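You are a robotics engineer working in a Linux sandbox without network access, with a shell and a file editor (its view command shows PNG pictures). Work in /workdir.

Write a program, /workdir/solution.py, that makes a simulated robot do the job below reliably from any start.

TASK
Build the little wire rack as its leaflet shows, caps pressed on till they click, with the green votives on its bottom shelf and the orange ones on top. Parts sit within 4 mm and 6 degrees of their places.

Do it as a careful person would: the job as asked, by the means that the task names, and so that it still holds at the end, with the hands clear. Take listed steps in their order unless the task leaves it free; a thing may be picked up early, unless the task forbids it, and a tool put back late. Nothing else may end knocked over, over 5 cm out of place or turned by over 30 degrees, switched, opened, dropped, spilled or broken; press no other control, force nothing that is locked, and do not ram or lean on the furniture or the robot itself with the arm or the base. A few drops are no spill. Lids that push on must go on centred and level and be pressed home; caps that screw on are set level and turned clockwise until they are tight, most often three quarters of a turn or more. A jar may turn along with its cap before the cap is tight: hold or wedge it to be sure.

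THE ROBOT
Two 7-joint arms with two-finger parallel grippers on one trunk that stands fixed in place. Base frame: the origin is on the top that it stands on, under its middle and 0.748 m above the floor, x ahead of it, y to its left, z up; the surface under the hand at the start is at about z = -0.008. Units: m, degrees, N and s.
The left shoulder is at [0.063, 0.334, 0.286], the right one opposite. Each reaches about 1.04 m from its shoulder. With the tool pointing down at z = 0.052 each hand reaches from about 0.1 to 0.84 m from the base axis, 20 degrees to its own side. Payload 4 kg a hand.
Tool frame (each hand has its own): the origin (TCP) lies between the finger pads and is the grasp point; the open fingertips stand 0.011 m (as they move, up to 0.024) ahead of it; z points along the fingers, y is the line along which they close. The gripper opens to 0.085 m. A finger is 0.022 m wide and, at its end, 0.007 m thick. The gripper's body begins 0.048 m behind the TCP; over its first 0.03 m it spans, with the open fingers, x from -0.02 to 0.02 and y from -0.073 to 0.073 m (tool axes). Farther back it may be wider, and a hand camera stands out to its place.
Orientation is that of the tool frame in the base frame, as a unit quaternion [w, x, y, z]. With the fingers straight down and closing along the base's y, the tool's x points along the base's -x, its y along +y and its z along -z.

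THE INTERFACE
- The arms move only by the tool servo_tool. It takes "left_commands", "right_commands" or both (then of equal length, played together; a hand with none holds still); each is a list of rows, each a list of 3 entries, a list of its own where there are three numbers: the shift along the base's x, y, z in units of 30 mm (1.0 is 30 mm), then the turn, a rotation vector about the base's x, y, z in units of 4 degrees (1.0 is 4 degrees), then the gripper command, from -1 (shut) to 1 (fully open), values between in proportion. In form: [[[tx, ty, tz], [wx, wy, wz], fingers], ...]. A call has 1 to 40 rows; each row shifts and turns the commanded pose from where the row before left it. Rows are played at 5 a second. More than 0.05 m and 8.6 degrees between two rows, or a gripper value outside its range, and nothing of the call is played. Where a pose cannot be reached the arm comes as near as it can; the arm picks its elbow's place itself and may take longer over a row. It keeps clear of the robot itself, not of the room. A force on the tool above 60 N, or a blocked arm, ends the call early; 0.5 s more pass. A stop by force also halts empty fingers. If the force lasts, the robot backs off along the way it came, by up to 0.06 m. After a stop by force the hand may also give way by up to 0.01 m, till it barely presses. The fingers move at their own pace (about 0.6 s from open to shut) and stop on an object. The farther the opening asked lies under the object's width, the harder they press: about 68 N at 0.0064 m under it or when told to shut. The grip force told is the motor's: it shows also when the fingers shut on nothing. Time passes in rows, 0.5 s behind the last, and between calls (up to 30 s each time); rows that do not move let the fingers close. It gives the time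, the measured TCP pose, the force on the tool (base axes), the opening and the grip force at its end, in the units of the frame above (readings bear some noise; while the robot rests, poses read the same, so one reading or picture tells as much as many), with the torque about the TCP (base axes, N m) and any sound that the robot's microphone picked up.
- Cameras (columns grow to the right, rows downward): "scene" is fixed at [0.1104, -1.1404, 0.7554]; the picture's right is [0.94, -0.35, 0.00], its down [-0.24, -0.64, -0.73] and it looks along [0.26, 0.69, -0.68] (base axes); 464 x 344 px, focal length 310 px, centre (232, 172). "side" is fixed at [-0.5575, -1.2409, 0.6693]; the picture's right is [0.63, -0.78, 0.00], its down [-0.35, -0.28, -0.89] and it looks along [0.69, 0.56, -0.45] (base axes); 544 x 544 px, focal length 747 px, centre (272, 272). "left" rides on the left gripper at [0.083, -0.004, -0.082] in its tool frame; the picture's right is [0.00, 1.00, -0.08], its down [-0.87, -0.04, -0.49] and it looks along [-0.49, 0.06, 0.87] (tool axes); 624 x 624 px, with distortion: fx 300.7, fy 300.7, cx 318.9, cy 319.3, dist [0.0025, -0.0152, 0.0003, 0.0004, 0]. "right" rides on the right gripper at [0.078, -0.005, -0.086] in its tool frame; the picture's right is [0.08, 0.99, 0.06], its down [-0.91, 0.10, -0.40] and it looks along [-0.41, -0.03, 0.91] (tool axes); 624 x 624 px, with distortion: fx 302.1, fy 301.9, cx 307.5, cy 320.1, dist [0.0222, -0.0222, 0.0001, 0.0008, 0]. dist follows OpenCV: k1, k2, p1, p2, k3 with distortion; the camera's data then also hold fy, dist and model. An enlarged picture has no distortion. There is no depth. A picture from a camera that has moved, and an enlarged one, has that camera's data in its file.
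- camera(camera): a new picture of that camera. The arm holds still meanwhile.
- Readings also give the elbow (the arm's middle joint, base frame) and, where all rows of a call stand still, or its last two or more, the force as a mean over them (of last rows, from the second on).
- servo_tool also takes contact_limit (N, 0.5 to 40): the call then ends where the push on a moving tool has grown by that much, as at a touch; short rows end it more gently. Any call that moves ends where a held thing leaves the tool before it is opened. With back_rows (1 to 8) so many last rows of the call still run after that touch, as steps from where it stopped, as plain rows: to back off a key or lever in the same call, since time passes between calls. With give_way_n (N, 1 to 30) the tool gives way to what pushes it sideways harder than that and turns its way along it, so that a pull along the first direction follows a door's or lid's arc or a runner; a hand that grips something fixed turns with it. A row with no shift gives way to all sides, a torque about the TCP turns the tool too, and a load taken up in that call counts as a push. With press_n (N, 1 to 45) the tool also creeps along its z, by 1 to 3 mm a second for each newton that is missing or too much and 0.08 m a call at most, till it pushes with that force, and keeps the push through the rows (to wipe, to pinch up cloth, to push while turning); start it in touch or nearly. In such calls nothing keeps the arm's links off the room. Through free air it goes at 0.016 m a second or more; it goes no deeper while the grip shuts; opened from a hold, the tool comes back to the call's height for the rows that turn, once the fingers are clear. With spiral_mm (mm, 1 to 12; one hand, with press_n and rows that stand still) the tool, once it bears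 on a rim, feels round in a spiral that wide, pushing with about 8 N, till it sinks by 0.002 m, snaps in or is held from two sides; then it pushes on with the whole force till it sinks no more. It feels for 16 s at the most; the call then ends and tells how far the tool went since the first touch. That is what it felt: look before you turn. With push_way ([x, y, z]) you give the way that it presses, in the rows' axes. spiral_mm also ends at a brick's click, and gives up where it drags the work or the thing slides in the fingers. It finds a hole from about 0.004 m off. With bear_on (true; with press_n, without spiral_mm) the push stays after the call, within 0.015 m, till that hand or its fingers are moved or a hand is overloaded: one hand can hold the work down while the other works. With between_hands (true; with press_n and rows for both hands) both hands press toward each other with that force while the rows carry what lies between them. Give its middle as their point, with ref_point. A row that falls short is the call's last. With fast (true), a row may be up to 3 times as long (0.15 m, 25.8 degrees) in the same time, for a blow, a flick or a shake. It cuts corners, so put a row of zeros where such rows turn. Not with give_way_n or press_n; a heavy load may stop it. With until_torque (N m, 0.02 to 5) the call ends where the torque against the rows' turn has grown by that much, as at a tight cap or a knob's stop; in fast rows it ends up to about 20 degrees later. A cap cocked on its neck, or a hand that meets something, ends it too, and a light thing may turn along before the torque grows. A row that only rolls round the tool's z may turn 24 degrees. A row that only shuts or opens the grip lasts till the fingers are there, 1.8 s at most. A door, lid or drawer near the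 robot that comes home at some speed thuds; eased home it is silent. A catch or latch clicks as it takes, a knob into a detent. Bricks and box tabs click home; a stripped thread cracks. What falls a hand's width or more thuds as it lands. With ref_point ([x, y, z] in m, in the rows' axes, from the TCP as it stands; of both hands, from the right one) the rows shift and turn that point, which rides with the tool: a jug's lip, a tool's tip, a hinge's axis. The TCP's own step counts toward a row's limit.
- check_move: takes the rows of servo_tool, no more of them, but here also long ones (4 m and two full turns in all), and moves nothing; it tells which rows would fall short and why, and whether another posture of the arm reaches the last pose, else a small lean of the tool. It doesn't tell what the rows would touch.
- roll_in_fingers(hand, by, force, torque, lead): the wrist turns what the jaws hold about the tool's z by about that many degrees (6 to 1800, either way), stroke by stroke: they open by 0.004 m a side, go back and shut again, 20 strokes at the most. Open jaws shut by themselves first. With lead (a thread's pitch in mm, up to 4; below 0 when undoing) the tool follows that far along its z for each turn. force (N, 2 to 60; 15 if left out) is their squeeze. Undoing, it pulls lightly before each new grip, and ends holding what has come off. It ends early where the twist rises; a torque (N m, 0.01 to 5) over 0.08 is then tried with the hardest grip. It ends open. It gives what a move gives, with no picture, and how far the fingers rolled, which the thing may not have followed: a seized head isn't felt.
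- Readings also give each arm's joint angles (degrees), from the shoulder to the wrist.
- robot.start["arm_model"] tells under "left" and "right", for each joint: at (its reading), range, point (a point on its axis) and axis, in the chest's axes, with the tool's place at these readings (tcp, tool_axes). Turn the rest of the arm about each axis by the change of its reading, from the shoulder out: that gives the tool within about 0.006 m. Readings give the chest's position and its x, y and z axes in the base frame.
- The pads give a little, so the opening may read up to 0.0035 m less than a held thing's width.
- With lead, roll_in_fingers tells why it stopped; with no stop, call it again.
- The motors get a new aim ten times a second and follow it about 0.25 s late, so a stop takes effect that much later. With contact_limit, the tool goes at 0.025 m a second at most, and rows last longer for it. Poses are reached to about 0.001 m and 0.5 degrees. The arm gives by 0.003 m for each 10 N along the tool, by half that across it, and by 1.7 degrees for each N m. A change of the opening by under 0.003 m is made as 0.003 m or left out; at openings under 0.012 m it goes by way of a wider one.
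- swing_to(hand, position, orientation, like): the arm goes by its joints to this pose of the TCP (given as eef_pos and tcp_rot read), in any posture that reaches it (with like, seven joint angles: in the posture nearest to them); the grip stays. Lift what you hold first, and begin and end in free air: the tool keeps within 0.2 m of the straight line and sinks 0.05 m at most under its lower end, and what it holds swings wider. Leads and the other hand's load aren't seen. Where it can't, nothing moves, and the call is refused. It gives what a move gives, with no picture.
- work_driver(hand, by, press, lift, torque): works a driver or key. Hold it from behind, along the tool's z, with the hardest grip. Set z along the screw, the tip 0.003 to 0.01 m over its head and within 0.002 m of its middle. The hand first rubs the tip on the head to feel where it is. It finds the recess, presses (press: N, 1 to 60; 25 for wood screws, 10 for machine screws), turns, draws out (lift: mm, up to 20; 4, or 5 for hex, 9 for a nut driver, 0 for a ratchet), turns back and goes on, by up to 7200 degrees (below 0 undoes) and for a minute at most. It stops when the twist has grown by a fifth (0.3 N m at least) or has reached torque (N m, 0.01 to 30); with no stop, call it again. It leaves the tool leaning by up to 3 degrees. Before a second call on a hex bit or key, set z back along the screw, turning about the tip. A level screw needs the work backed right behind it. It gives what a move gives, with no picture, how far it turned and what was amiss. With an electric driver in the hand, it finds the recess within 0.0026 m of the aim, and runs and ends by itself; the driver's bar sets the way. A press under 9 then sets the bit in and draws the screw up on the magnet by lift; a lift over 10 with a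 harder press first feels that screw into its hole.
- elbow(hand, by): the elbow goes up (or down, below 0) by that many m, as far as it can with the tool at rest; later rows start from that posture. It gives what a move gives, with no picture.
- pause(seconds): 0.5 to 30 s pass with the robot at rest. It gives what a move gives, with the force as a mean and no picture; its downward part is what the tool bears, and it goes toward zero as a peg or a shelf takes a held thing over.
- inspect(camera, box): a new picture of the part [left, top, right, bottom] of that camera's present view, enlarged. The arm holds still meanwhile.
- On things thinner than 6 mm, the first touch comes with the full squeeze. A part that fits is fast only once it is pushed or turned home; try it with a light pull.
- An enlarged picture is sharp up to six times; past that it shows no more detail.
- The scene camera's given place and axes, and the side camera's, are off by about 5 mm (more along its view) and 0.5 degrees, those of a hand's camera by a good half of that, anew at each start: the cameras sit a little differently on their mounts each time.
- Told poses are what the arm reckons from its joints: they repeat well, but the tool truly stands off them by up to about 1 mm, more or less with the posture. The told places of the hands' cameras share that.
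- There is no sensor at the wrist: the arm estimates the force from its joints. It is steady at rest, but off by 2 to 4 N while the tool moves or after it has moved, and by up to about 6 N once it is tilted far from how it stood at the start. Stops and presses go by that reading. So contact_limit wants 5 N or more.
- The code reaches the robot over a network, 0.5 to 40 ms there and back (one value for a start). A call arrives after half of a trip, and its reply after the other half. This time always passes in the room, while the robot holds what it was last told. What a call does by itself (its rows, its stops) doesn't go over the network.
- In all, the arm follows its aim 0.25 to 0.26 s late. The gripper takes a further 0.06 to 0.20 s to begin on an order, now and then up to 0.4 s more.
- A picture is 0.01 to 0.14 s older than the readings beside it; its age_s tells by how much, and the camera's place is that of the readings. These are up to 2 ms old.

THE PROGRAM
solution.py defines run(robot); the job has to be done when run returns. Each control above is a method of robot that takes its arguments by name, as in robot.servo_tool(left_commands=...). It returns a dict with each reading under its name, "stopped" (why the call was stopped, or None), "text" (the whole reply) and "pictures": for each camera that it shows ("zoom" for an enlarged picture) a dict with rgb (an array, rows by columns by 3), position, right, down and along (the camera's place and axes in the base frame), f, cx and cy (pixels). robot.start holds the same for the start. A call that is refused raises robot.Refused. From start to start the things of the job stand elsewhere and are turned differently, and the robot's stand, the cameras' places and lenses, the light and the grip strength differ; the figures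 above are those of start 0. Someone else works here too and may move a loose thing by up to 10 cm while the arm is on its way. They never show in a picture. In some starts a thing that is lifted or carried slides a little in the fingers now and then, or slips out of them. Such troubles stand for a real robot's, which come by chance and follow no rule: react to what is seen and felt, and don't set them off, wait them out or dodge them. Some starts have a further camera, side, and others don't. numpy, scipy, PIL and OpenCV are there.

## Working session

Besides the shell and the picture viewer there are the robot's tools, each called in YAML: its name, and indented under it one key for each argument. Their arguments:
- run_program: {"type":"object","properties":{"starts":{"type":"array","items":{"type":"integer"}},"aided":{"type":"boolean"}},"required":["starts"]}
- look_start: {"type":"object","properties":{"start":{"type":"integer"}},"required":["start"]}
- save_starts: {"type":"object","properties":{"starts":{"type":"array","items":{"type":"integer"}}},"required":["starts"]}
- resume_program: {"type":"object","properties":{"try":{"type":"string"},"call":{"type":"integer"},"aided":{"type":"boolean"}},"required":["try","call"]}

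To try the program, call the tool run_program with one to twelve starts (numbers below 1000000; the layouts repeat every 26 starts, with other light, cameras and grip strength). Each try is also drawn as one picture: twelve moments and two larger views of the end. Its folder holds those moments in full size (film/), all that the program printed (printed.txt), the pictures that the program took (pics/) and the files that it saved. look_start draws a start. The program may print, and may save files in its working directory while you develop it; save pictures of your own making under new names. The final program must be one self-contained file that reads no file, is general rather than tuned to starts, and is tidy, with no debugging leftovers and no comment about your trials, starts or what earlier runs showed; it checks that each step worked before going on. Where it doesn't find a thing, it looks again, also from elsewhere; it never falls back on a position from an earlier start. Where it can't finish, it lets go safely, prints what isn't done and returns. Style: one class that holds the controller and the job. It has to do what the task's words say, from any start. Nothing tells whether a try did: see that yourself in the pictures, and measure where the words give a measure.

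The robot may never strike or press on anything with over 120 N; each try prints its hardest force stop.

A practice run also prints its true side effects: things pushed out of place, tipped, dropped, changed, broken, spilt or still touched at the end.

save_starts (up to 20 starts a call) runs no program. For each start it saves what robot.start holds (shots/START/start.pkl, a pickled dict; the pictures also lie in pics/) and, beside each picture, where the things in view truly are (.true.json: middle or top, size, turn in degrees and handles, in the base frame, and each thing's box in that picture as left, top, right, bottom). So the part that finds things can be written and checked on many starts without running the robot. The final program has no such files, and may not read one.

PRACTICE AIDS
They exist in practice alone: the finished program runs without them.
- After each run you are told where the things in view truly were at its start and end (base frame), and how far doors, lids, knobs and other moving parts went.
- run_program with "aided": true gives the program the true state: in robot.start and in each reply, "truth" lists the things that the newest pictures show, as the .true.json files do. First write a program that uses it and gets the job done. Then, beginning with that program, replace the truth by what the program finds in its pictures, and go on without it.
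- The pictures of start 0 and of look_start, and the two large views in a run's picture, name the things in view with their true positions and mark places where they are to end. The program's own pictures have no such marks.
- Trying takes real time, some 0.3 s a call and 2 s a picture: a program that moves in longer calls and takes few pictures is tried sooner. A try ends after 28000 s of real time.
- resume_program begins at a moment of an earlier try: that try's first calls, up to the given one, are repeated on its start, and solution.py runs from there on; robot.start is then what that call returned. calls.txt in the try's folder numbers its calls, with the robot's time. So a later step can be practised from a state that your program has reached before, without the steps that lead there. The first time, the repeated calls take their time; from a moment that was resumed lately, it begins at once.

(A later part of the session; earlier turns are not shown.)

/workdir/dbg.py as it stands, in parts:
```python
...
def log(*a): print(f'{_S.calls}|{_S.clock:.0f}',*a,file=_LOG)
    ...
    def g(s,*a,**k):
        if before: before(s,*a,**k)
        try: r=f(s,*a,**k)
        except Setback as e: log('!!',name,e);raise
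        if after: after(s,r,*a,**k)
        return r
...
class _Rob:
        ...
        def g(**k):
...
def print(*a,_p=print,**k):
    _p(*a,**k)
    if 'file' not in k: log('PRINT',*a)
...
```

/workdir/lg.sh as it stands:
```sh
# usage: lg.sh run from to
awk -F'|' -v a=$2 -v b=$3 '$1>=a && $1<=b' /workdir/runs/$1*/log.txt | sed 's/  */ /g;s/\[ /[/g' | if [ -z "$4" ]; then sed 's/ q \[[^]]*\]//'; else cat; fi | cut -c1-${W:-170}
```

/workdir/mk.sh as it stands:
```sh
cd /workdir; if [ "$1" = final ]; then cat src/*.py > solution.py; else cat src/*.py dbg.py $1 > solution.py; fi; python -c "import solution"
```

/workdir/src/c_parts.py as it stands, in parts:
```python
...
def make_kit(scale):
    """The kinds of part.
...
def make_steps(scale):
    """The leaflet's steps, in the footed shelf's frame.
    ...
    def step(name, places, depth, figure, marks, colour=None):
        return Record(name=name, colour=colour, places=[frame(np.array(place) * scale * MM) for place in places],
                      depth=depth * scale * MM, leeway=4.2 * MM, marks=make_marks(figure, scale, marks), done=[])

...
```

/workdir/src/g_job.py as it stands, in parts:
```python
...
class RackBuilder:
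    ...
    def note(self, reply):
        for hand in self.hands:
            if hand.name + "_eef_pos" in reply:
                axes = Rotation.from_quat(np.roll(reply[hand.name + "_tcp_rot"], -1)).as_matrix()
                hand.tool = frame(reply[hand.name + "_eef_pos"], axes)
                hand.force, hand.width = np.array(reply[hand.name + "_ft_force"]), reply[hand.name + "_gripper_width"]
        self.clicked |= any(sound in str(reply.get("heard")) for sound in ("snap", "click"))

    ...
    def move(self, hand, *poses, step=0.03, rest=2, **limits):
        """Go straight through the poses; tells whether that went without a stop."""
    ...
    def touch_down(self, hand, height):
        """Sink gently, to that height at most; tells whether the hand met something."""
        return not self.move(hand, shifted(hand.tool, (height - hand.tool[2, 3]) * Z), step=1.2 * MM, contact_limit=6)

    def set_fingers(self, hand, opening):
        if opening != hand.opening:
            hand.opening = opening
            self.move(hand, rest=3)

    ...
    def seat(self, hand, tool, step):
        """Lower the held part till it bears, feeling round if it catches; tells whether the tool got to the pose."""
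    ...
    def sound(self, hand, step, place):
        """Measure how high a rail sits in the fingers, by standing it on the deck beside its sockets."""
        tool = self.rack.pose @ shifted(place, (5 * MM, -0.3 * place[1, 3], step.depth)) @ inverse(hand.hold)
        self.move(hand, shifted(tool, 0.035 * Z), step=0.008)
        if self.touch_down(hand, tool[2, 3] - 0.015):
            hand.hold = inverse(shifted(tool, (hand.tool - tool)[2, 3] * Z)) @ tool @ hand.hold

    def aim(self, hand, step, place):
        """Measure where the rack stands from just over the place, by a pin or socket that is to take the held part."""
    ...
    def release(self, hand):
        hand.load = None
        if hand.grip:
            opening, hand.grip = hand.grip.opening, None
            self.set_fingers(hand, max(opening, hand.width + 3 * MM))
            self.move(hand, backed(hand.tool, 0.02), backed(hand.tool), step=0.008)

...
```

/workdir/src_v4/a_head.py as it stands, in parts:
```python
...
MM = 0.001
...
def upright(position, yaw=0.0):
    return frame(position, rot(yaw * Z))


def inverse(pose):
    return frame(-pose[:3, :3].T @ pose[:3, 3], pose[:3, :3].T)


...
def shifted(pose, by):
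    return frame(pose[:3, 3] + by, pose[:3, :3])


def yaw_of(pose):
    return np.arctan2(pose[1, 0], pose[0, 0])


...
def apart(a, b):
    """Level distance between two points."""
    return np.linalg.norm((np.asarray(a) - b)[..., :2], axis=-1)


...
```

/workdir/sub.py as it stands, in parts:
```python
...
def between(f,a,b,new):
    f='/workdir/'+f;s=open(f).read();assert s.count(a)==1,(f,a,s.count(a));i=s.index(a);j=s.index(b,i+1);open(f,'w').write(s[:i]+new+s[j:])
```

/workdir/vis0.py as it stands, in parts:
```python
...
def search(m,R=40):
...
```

```bash
cd /workdir && cat > z2.py <<'E'
import glob,re,numpy as np
def row(l):
    m=re.search(r'(servo|swing) \w \[(.*?)\] F \[(.*?)\] w (\S+) (\S+)',l)
    return m and (np.array(m[2].split(),float),np.array(m[3].split(),float),float(m[4]),float(m[5]))
out=[]
for f in sorted(glob.glob('runs/02[1-8]*/log.txt')):
    L=open(f).read().split('\n')
    for i,l in enumerate(L):
        if 'PLAN rail' in l:
            j=next((j for j in range(i,min(i+40,len(L))) if 'M put' in L[j] or 'M aim' in L[j]),None)
            if j is None: continue
            a,b=row(L[j+1]),row(L[j+2])
            if not a or not b: continue
            ws=[r[2] for k in range(i,j) if (r:=row(L[k])) and r[2]<6 and r[2]>1]
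            out.append((a[3],f.split('/')[1],l.split('tilt')[1][:6],round(a[0][2]-b[0][2]-35,1),ws))
for o in sorted(out): print(*o)
E
python z2.py; n=$(grep -n "PLAN rail" runs/020_start54/log.txt | cut -d: -f1); for k in $n; do sed -n "$k,+32p" runs/020_start54/log.txt | sed 's/ q \[[^]]*\]//' | cut -c1-120 | sed -n '1p;10,30p'; done
```

```text
16.7 022_start74  0 0 p -16.2 [3.6, 3.6, 3.6, 3.6, 3.6]
16.8 022_start74  0 0 p -0.3 [3.6, 3.6, 3.6, 3.6, 3.6]
24.3 021_start64  0 0 p 0.8 [3.6, 3.6, 3.6, 3.6, 3.6]
24.5 021_start64  0 0 p 0.2 [3.6, 3.6, 3.6, 3.6, 3.6]
31.4 021_start66  0 0 p -0.6 [4.0, 4.0, 4.0, 4.0, 4.0]
31.4 021_start66  0 0 p -0.2 [4.0, 4.0, 4.0, 4.0, 4.0]
33.0 022_start77  0 0 p 0.1 [3.7, 3.7, 3.7, 3.7, 3.7]
33.4 022_start77  0 0 p 1.3 [3.7, 3.7, 3.7, 3.7, 3.7]
39.6 022_start75  0 0 p 0.1 [3.6, 3.6, 3.6, 3.6, 3.6]
40.3 022_start75  0 0 p 0.1 [3.6, 3.6, 3.6, 3.6, 3.6]
40.9 022_start80  0 0 p 1.1 [3.5, 3.5, 3.5, 3.5, 3.5]
41.2 022_start80  0 0 p 1.4 [3.5, 3.5, 3.5, 3.5, 3.5]
43.1 021_start58  0 0 p 0.2 [4.1, 4.1, 4.1, 4.1, 4.1]
43.3 021_start58  0 0 p 5.4 [4.1, 4.1, 4.1, 4.1, 4.1]
43.3 021_start72  0 0 p -1.5 [3.6, 3.6, 3.6, 3.6, 3.6]
43.9 021_start72  0 0 p -1.7 [3.6, 3.6, 3.6, 3.6, 3.6]
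48.1 021_start70  0 0 p -0.6 [3.5, 3.5, 3.5, 3.5, 3.5]
48.1 021_start70  0 0 p 0.0 [3.5, 3.5, 3.5, 3.5, 3.5, 3.5]
50.7 021_start68  0 0 p 5.6 [3.6, 3.6, 3.6, 3.6, 3.6]
51.2 021_start68  0 0 p 0.3 [3.6, 3.6, 3.6, 3.6, 3.6]
57.6 021_start67  0 0 p 0.0 [3.6, 3.6, 3.6, 3.6, 3.6]
58.1 021_start67  36 36 1.2 [3.6, 3.6, 3.6, 3.6, 3.6]
59.2 022_start83  0 0 p -0.2 [3.6, 3.6, 3.6, 3.6, 3.6]
60.2 022_start83  0 0 p -0.1 [3.6, 3.6, 3.6, 3.6, 3.6]
63.4 021_start60  0 0 p 0.0 [3.6, 3.6, 3.6, 3.6, 3.6]
64.0 021_start60  0 0 p 1.2 [3.6, 3.6, 3.6, 3.6, 3.6]
67.8 022_start81  0 0 p -0.1 [4.1, 4.1, 4.1, 4.1, 4.1]
68.6 022_start81  0 0 p 0.0 [4.1, 4.1, 4.1, 4.1, 4.1]
69.5 025_start96  0 0 p -17.3 [3.6, 3.6, 3.6, 3.6, 3.6]
69.6 025_start96  0 0 p 0.2 [3.6, 3.6, 3.6, 3.6, 3.6, 3.6]
71.1 021_start65  0 0 p -0.5 [4.0, 4.0, 4.0, 4.0, 4.0, 4.0]
71.6 021_start65  0 0 p -0.7 [4.0, 4.0, 4.0, 4.0, 4.0]
73.4 021_start61  0 0 p -0.3 [3.6, 3.6, 3.6, 3.6, 3.6]
74.2 021_start61  0 0 p -0.5 [3.6, 3.6, 3.6, 3.6, 3.6]
76.3 022_start76  0 0 p 1.0 [3.7, 3.7, 3.7, 3.7, 3.7]
76.8 022_start76  0 0 p -0.4 [3.7, 3.7, 3.7, 3.7, 3.7]
81.0 022_start78  0 0 p -0.1 [4.1, 4.1, 4.1, 4.1, 4.1]
81.2 022_start78  0 0 p -0.7 [4.1, 4.1, 4.1, 4.1, 4.1]
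85.0 021_start69  0 0 p 1.3 [3.6, 3.6, 3.6, 3.6, 3.6, 3.6]
85.1 021_start69  0 0 p 5.1 [3.6, 3.6, 3.6, 3.6, 3.6]
88.5 021_start71  0 0 p 1.4 [3.6, 3.6, 3.6, 3.6, 3.6]
88.6 021_start71  0 0 p 1.5 [3.6, 3.6, 3.6, 3.6, 3.6]
588|796 PLAN rail right [ 431.9 -690.0   -5.4] cost 4.0 tilt 0 0 part 0 0 
597|812     servo r [ 432.2 -689.1   74.5] F [ 1.6  0.5 -0.3] w 16.3 0.0  
598|815     servo r [ 432.6 -689.0   35.4] F [ 0.8 -0.9 -0.4] w 16.3 0.0  
599|816     servo r [ 432.6 -689.0   35.5] F [ 1.0 -0.6  0.0] w 3.6 44.2  
600|818     servo r [ 432.3 -688.8   70.5] F [ 1.3 -0.1 -0.2] w 3.6 44.0  
601|820     servo r [ 432.5 -689.3  200.2] F [ 0.9  0.7 -1.0] w 3.6 44.6  
602|823     swing r [ 197.4 -389.4  287.5] F [ 2.5 -0.8 -1.0] w 3.6 44.1  
603|824     servo r [ 197.4 -389.5  287.5] F [ 1.1  0.3 -0.5] w 3.6 43.9  
604|824   M put #111 [ 0.9 -0.0 -0.0  0.0  0.0  0.0] 64/0.0/-0
605|825     servo r [ 197.3 -389.4  272.7] F [ 1.7 -0.2 -1.0] w 3.6 44.1  
606|827     servo r [ 197.6 -388.3  244.9] F [ 0.6  0.9 -0.4] w 3.6 44.4  
607|829     servo r [ 197.7 -388.3  236.8] F [1.0 0.4 0.1] w 3.6 44.0  
608|832     servo r [ 197.7 -388.8  222.6] F [ 0.6 -0.8  0.2] w 3.6 44.4 * {'stopped': 'touch'}
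608|832 SEAT True [ 0.1 -0.2  0.2]
609|834     servo r [ 197.7 -388.8  222.5] F [ 0.8 -0.7 -0.2] w 16.0 0.1  
610|836     servo r [ 197.5 -388.7  282.5] F [ 0.7 -0.3 -1.1] w 16.0 0.0  
611|837     servo r [ 197.5 -388.7  282.4] F [ 0.7 -0.3 -1.1] w 16.0 0.1  
612|841     swing r [ 169.5 -378.1  362.8] F [0.6 0.6 0.3] w 16.0 0.0  
613|842     servo r [ 169.6 -378.0  362.7] F [1.1 0.4 0.1] w 16.0 0.0  
614|842   M locate #112 [ 0.0  0.3 -0.0  0.0  0.0 -0.0] 65/0.0/-1
614|842 CARRY True
614|842 PLAN rail right [ 469.0 -676.1   -5.6] cost 3.8 tilt 0 0 part 0 0 
614|842 PLAN rail right [ 469.0 -676.1   -5.6] cost 3.8 tilt 0 0 part 0 0 
623|857     servo r [ 470.0 -674.7   74.1] F [ 0.3 -0.1  0.4] w 16.0 0.0  
624|860     servo r [ 470.3 -675.0   34.6] F [ 1.0  0.1 -0.2] w 16.0 0.1  
625|862     servo r [ 470.3 -675.0   34.7] F [ 1.4 -0.2 -0.8] w 3.6 44.1  
626|863     servo r [ 470.4 -674.8   69.2] F [ 0.9 -0.7 -1.5] w 3.6 43.7  
627|865     servo r [ 470.2 -674.4  200.8] F [ 1.1 -0.1 -1.3] w 3.6 43.7  
628|868     swing r [ 322.3 -384.3  286.8] F [ 1.1 -0.9  0.1] w 3.6 43.5  
629|869     servo r [ 322.2 -385.0  286.4] F [ 2.0 -0.5 -0.2] w 3.6 43.7  
630|869   M put #115 [0.1 0.1 0.0 0.0 0.0 0.0] 67/0.0/-0
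631|870     servo r [ 322.6 -385.5  272.9] F [ 0.3 -0.1 -0.5] w 3.6 43.8  
632|873     servo r [ 322.0 -384.3  243.6] F [ 1.6 -0.3 -0.9] w 3.6 44.0  
633|874     servo r [ 322.6 -384.9  236.6] F [ 0.8 -0.5 -0.9] w 3.6 44.6  
634|879     servo r [ 322.3 -385.0  216.1] F [ 1.2  0.3 -0.5] w 3.6 43.7  
634|879 SEAT False [ 0.2 -0.1 -5.7]
635|881     servo r [ 321.8 -385.2  246.7] F [ 0.2 -0.4 -0.9] w 3.6 43.6  
636|882     servo r [ 321.6 -384.9  281.4] F [ 1.4 -0.4 -1.3] w 3.6 43.6  
637|882     swing r [ 323.0 -384.6  287.3] F [ 0.9  0.3 -1.7] w 3.6 44.1  
638|883     servo r [ 321.5 -384.6  287.1] F [ 1.3 -0.4 -1.4] w 3.6 43.6  
639|883   M put #116 [0.1 0.3 0.0 0.0 0.0 0.0] 68/0.0/-0
640|885     servo r [ 321.9 -389.5  271.7] F [ 0.9  0.9 -0.4] w 3.6 44.2  
641|887     servo r [ 322.4 -390.1  244.8] F [ 0.6  0.3 -0.6] w 3.6 44.0  
642|889     servo r [ 322.5 -390.1  236.1] F [ 0.7  0.4 -0.3] w 3.6 43.9  
706|961 PLAN rail right [ 475.8 -673.3   -5.3] cost 3.7 tilt 0 0 part 0 0 
715|975     servo r [ 475.4 -673.7   74.7] F [ 2.1 -0.1 -1.1] w 16.0 0.1  
716|978     servo r [ 475.5 -673.6   35.2] F [ 0.8 -0.5 -0.6] w 16.0 0.0  
717|980     servo r [ 475.7 -673.7   35.3] F [1.2 0.0 3.6] w 3.6 44.2  
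718|982     servo r [ 475.6 -673.5   69.8] F [ 1.4  0.3 -1.3] w 3.6 44.5  
719|983     servo r [ 475.3 -673.6  200.3] F [ 0.4 -0.1 -1.4] w 3.6 44.5  
720|986     swing r [ 320.8 -385.7  288.4] F [ 1.2  0.2 -1.2] w 3.6 43.8  
721|987     servo r [ 321.7 -386.6  288.2] F [ 0.6 -0.1 -1.2] w 3.6 44.2  
722|987   M put #123 [ 0.4 -0.3 -0.0  0.0  0.0  0.0] 68/0.0/-1
723|988     servo r [ 320.8 -384.9  273.1] F [0.8 0.0 0.1] w 3.6 43.8  
724|991     servo r [ 321.1 -385.6  246.5] F [ 1.3 -0.4  0.0] w 3.6 43.7  
725|992     servo r [ 321.6 -385.4  237.0] F [ 1.1  0.3 -1.6] w 3.6 44.2  
726|996     servo r [ 322.0 -385.8  222.2] F [ 1.4  0.6 -0.2] w 3.6 43.7 * {'stopped': 'touch'}
726|996 SEAT True [ 0.8 -0.4 -1.0]
727|997     servo r [ 322.0 -385.9  222.2] F [ 1.6  0.6 -0.5] w 16.0 0.1  
728|999     servo r [ 321.3 -385.9  281.7] F [ 0.3 -0.4 -0.4] w 16.0 0.1  
729|1000     servo r [ 321.2 -385.9  281.6] F [ 0.3 -0.3 -0.3] w 16.0 0.0  
730|1004     swing r [ 292.7 -375.0  363.8] F [-0.4  1.0 -0.9] w 16.0 0.0  
731|1005     servo r [ 293.4 -374.6  363.9] F [ 0.3  0.6 -1.9] w 16.0 0.0  
732|1005   M locate #124 [-0.2 -0.6  0.0  0.0  0.0  0.0] 65/0.0/0
732|1005 CARRY True
732|1005 STEP votive
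```

```bash
cd /workdir && cat > z3.py <<'E'
import glob,re,numpy as np
from collections import Counter
n=Counter()
for f in sorted(glob.glob('runs/02[0-8]*/log.txt')):
    kind=None
    for l in open(f):
        if ' PLAN ' in l: kind=l.split('PLAN ')[1].split(' [')[0];tilt=l.split('tilt')[1][:22].strip();first=True
        m=re.search(r'M feel #\d+ (NONE|\[(.*?)\]) ?(\S*)',l)
        if m:
            k=kind.rsplit(' ',1)[0];n[k]+=first
            if m[1]=='NONE': print(f.split('/')[1],l.split('|')[0],kind,'NONE',tilt)
            else:
                v=np.array(m[2].replace('-',' -').split(),float)
                if abs(v[:3]).max()>2.8 or abs(v[3:]).max()>4: print(f.split('/')[1],l.split('|')[0],kind,v,m[3],tilt,'' if first else 'again')
            first=False
print(n)
E
python z3.py; for s in 58 68 69; do python - <<E
import re
L=open('/workdir/runs/021_start$s/log.txt').read().split('\n')
for i,l in enumerate(L):
    if 'PLAN rail' in l:
        j=next(j for j in range(i,i+40) if 'M put' in L[j]);print($s,*[re.sub(r' q \[.*?\]','',x)[:95] for x in L[j+1:j+3]+L[j+6:j+8]],sep='\n')
E
done
```

```text
020_start54 196 long post right [ 0.  -0.  18.1  0.2 -0.1  0. ] 47 0 0 part 0 0 
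020_start54 308 shelf right NONE 0 0 part 0 0
020_start57 307 votive left [ 0.9  0.   4.8 -0.   0.  -0. ] 6 0 0 part 0 0 
020_start59 366 short post right [ 0.1  0.2 15.3 -0.5  0.   0. ] 60 0 0 part 0 0 
022_start73 417 shelf right [ 1.   0.1  3.  -0.7  0.6 -0. ] 28 0 0 part 0 0 
022_start73 549 shelf right [-1.   0.2  4.5 -1.1  1.1  0.4] 30 0 0 part 0 0 
025_start96 145 long post right [ 0.1  0.  10.   0.1  0.5 -0. ] 49 0 0 part 0 0 
025_start96 362 short post right [ 0.1  0.  11.9 -0.1  0.3 -0. ] 61 0 0 part 0 0 
Counter({'long post': 151, 'short post': 144, 'cap': 141, 'votive': 131, 'shelf': 71})
58
657|896     servo r [ 276.1 -112.7  287.3] F [-1.4 -1.7  1.7] w 4.1 43.1  
658|903     servo r [ 276.6 -112.3  252.1] F [-0.9 -1.1  2.2] w 4.1 43.4 * {'stopped': 'touch'}
662|913     servo r [ 286.8 -130.1  240.5] F [-0.6  1.7  2.8] w 4.1 43.2 * {'stopped': 'touch'}
662|913 SEAT True [ 0.1  0.4 -0.3]
58
685|956     servo r [248.9 -22.0 288.2] F [-1.4  0.4  2.0] w 4.1 43.3  
686|964     servo r [249.4 -22.1 247.8] F [-2.6 -1.3  2.9] w 4.1 43.6 * {'stopped': 'touch'}
690|974     servo r [247.5  -1.2 236.3] F [-0.3  0.0  3.8] w 4.1 43.5 * {'stopped': 'touch'}
690|974 SEAT True [ 0.0  0.4 -0.2]
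68
663|937     servo r [ 249.6 -423.0  271.8] F [ 0.5 -1.6 -1.9] w 3.6 50.7  
664|945     servo r [ 249.6 -423.1  231.2] F [ 1.6 -0.4 -0.1] w 3.6 50.6 * {'stopped': 'touch'}
668|954     servo r [ 229.8 -426.5  220.8] F [ 0.9 -1.2  0.1] w 3.6 50.2 * {'stopped': 'touch'}
668|954 SEAT True [-0.1 -0.0  0.2]
68
691|994     servo r [ 338.3 -427.4  272.4] F [ 2.2 -1.2 -0.9] w 3.6 51.2  
692|1001     servo r [ 338.4 -427.6  237.1] F [ 0.2 -1.4  0.6] w 3.6 50.6 * {'stopped': 'touch'
696|1010     servo r [ 357.0 -434.3  226.1] F [ 0.6 -1.2 -0.3] w 3.6 51.7 * {'stopped': 'touch'
696|1010 SEAT True [ 0.4 -0.5 -0.4]
69
605|819     servo r [197.3 -58.7 279.8] F [-1.2 -0.6 -1.3] w 3.6 85.0  
606|826     servo r [197.7 -58.3 243.5] F [-0.4 -0.8 -1.9] w 3.6 85.0 * {'stopped': 'touch'}
610|836     servo r [178.4 -60.9 232.7] F [-2.0 -0.4  1.0] w 3.6 84.9 * {'stopped': 'touch'}
610|836 SEAT True [ 0.4  0.6 -0.1]
69
634|876     servo r [286.8 -69.5 281.1] F [ 0.6 -1.4  0.0] w 3.6 85.1  
635|884     servo r [287.2 -69.3 241.0] F [-0.3 -1.3 -0.2] w 3.6 84.7 * {'stopped': 'touch'}
639|893     servo r [305.3 -75.6 229.9] F [ 0.3 -1.0  0.3] w 3.6 84.3 * {'stopped': 'touch'}
639|893 SEAT True [ 0.4  0.0 -0.4]
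```

```bash
cd /workdir && cat sub.py && python - <<'E'
from sub import *
between('src/g_job.py','    def sound(self','    def aim(self','''    def sound(self, hand, step, place):
        """Measure how high a rail sits in the fingers, by standing it on the deck beside its sockets.

        If it has ridden up so far that the fingertips would meet the shelf, take it anew while it stands there.
        """
        stand = self.rack.pose @ shifted(place, (5 * MM, -0.3 * place[1, 3], step.depth))
        tool = stand @ inverse(hand.hold)
        tool[2, 3] = (stand @ hand.grip.pose)[2, 3]
        for _ in range(3):
            self.move(hand, shifted(tool, 0.035 * Z), step=0.008)
            if not self.touch_down(hand, tool[2, 3] - 0.022):
                return
            ridden = (tool - hand.tool)[2, 3]
            hand.hold = inverse(shifted(tool, -ridden * Z)) @ stand
            if ridden < 3.5 * MM:
                return
            rail, hand.load = hand.load, None
            self.set_fingers(hand, hand.grip.opening)
            self.move(hand, shifted(hand.tool, ridden * Z), step=0.003)
            self.set_fingers(hand, 0.0)
            hand.load, hand.hold = rail, inverse(tool) @ stand

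''')
E
sed -n '/def sound/,/def put(/p' src/g_job.py
cat > t6.py <<'E'


def run(robot):
    R=_Rob(robot);s=RackBuilder.__new__(RackBuilder);s.robot=R;s.clicked=False
    s.hands=[Record(name=n,side=sd,opening=0.0,load=None) for n,sd in(('right',1),('left',-1))]
    s.note(robot.start);h=s.hands[0]
    def tr(tag):
        r=R.camera(camera='scene')
        for t in r.get('truth',[]):
            if 'rail' in t['name'] and t['centre'][1]<-.05: log(tag,{k:v for k,v in t.items() if k not in('box',)})
    k=1.072;kind=make_kit(k)['rail'];step=make_steps(k)[6];h.grip=min(kind.grips,key=lambda g:g.cost);h.hold=inverse(h.grip.pose);h.load=Record(kind=kind)
    stand=shifted(h.tool,-.035*Z)@h.hold;stand=upright(stand[:3,3],yaw_of(stand))
    opts=[(stand@inverse(shifted(p@t,(5*MM,-.3*p[1,3],step.depth))),p@t) for p in step.places for t in kind.spins]
    log([o[0][:3,3]/MM for o in opts])
    pose,place=min(opts,key=lambda o:apart(o[0][:3,3],np.array([.267,-.067,0])));s.rack=Record(pose=pose)
    sf=s.set_fingers
    def sf2(*a): sf(*a);tr('fingers')
    s.set_fingers=sf2
    s.sound(h,step,place);tr('sounded')
    if s.seat(h,pose@place@inverse(h.hold),step): s.release(h)
    tr('end')
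E
sh mk.sh t6.py
```

```text
def sub(f,a,b):
    f='/workdir/'+f;s=open(f).read();assert s.count(a)==1,(f,a,s.count(a));open(f,'w').write(s.replace(a,b))
def between(f,a,b,new):
    f='/workdir/'+f;s=open(f).read();assert s.count(a)==1,(f,a,s.count(a));i=s.index(a);j=s.index(b,i+1);open(f,'w').write(s[:i]+new+s[j:])
    def sound(self, hand, step, place):
        """Measure how high a rail sits in the fingers, by standing it on the deck beside its sockets.

        If it has ridden up so far that the fingertips would meet the shelf, take it anew while it stands there.
        """
        stand = self.rack.pose @ shifted(place, (5 * MM, -0.3 * place[1, 3], step.depth))
        tool = stand @ inverse(hand.hold)
        tool[2, 3] = (stand @ hand.grip.pose)[2, 3]
        for _ in range(3):
            self.move(hand, shifted(tool, 0.035 * Z), step=0.008)
            if not self.touch_down(hand, tool[2, 3] - 0.022):
                return
            ridden = (tool - hand.tool)[2, 3]
            hand.hold = inverse(shifted(tool, -ridden * Z)) @ stand
            if ridden < 3.5 * MM:
                return
            rail, hand.load = hand.load, None
            self.set_fingers(hand, hand.grip.opening)
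            self.move(hand, shifted(hand.tool, ridden * Z), step=0.003)
            self.set_fingers(hand, 0.0)
            hand.load, hand.hold = rail, inverse(tool) @ stand

    def aim(self, hand, step, place):
        """Measure where the rack stands from just over the place, by a pin or socket that is to take the held part."""
        footprint, ahead = blocks_of(Record(kind=hand.load.kind, pose=place)), apply(hand.tool, 0.08 * X)
        seats = [mark for mark in step.marks if clearance(mark.offset[None], footprint) < MM]
        for mark in sorted(seats, key=lambda mark: apart(apply(self.rack.pose, mark.offset), ahead))[:2]:
            pose = self.measure(hand, [mark], self.rack.pose, 6 * MM, STANDING * (1, 1, 0, 0, 0, 0))
            if pose is not None:
                self.set_rack(pose)
                return

    def put(self, hand, step, place):
```

resume_program:
  try: "029_start110"
  call: 705
  aided: true

```text
start 110: the program ran to its end; ended at 981 s after 18 calls; force stops 0; side effects: none; picture: runs/031_start110/film.png
truly, at the start (base frame, m): footed wire shelf middle [0.268, -0.065, 0.01], turned 16.0 degrees; long post middle [0.477, -0.069, 0.071], turned -77.0 degrees; long post middle [0.494, 0.012, 0.071], turned 160.0 degrees; long post middle [0.493, -0.173, 0.071], turned 138.0 degrees; long post middle [0.457, -0.181, 0.071], turned -168.0 degrees; small wire shelf middle [0.271, 0.21, -0.001], turned -93.0 degrees; short post middle [0.508, -0.018, 0.056], turned -137.0 degrees; short post middle [0.522, -0.161, 0.056], turned -112.0 degrees; short post middle [0.457, -0.029, 0.056], turned 145.0 degrees; short post middle [0.505, -0.204, 0.056], turned 153.0 degrees; small wire shelf middle [0.344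, -0.367, -0.001], turned -86.0 degrees; guard rail middle [0.503, -0.383, 0.02], turned 97.0 degrees; guard rail middle [0.46, -0.388, 0.02], turned 97.0 degrees; green votive middle [0.44, 0.274, 0.018], turned 177.0 degrees; green votive middle [0.418, 0.167, 0.018], turned -87.0 degrees; orange votive middle [0.493, 0.137, 0.018], turned 85.0 degrees
truly, at the end (base frame, m): footed wire shelf middle [0.267, -0.067, 0.01], turned 17.0 degrees; long post middle [0.358, 0.023, 0.078], turned -75.0 degrees; long post middle [0.142, -0.041, 0.078], turned 117.0 degrees; long post middle [0.393, -0.092, 0.078], turned 124.0 degrees; long post middle [0.176, -0.157, 0.078], turned 164.0 degrees; small wire shelf middle [0.268, -0.066, 0.119], turned -163.0 degrees; short post middle [0.358, 0.023, 0.177], turned -150.0 degrees; short post middle [0.177, -0.157, 0.177], turned -140.0 degrees; short post middle [0.142, -0.042, 0.177], turned 116.0 degrees; short post middle [0.393, -0.092, 0.177], turned 154.0 degrees; small wire shelf middle [0.267, -0.067, 0.203], turned -163.0 degrees; guard rail middle [0.247, -0.003, 0.223], turned -163.0 degrees; guard rail middle [0.286, -0.132, 0.223], turned -163.0 degrees; green votive middle [0.305, -0.058, 0.04], turned 134.0 degrees; green votive middle [0.23, -0.078, 0.04], turned -81.0 degrees; orange votive middle [0.493, 0.137, 0.018], turned 85.0 degrees
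```

```bash
cd /workdir && sh lg.sh 031 0 100
```

```text
0|0 [array([294.8, -157.9, -7.6]), array([276.4, -65.0, -7.6]), array([266.9, -67.9, -7.6]), array([304.4, -155.0, -7.6])]
1|946 servo r [285.6 -111.8 285.8] F [-2.4 1.2 -1.6] w 4.0 82.1 
2|954 servo r [285.7 -111.1 245.1] F [-1.8 0.9 -2.4] w 4.0 81.5 * {'stopped': 'touch'}
3|956 servo r [285.7 -111.2 245.0] F [-1.7 1.0 -2.8] w 16.0 0.1 
4|956 fingers {'name': 'guard rail', 'centre': [0.286, -0.114, 0.234], 'size': [0.134, 0.004, 0.048], 'yaw': -163.0, 'tilt': 8, 'foot_top_z': [0.21, 0.259]}
5|957 servo r [285.8 -111.4 250.8] F [-2.5 -1.0 -1.3] w 16.0 0.0 
6|958 servo r [285.8 -111.5 250.6] F [-2.5 -1.0 -1.3] w 4.0 82.2 
7|958 fingers {'name': 'guard rail', 'centre': [0.285, -0.111, 0.235], 'size': [0.134, 0.004, 0.048], 'yaw': -163.0, 'tilt': 0, 'foot_top_z': [0.211, 0.259]}
8|960 servo r [285.1 -111.8 286.4] F [-0.7 1.2 -1.1] w 4.0 81.9 
9|967 servo r [285.2 -111.6 250.7] F [-2.2 0.7 -0.3] w 4.0 82.4 * {'stopped': 'touch'}
10|967 sounded {'name': 'guard rail', 'centre': [0.285, -0.111, 0.235], 'size': [0.134, 0.004, 0.048], 'yaw': -163.0, 'tilt': 0, 'foot_top_z': [0.211, 0.259]}
11|970 servo r [287.3 -132.3 291.5] F [-1.8 0.9 -3.5] w 4.0 81.9 
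12|972 servo r [286.4 -131.9 261.9] F [-3.2 -0.2 -0.2] w 4.0 82.4 
13|973 servo r [286.7 -133.0 255.3] F [-1.3 0.2 -2.8] w 4.0 81.9 
14|977 servo r [286.9 -132.3 238.8] F [-1.4 2.3 -1.7] w 4.0 82.4 * {'stopped': 'touch'}
14|977 SEAT True [0.1 -0.1 -0.6]
15|979 servo r [286.9 -132.3 238.8] F [-1.3 2.2 -2.1] w 16.0 0.0 
16|979 fingers {'name': 'guard rail', 'centre': [0.287, -0.132, 0.223], 'size': [0.134, 0.004, 0.048], 'yaw': -163.0, 'tilt': 0, 'foot_top_z': [0.199, 0.247]}
17|981 servo r [286.2 -132.5 299.4] F [-2.1 2.0 -2.0] w 16.0 0.0 
18|981 end {'name': 'guard rail', 'centre': [0.286, -0.132, 0.223], 'size': [0.134, 0.004, 0.048], 'yaw': -163.0, 'tilt': 0, 'foot_top_z': [0.199, 0.247]}
```

```bash
cd /workdir && echo '{}' > cfg.txt && sh mk.sh && du -sh runs && df -h /workdir | tail -1
```

```text
17G	runs
/dev/vda        252G   19G   64G  23% /
```

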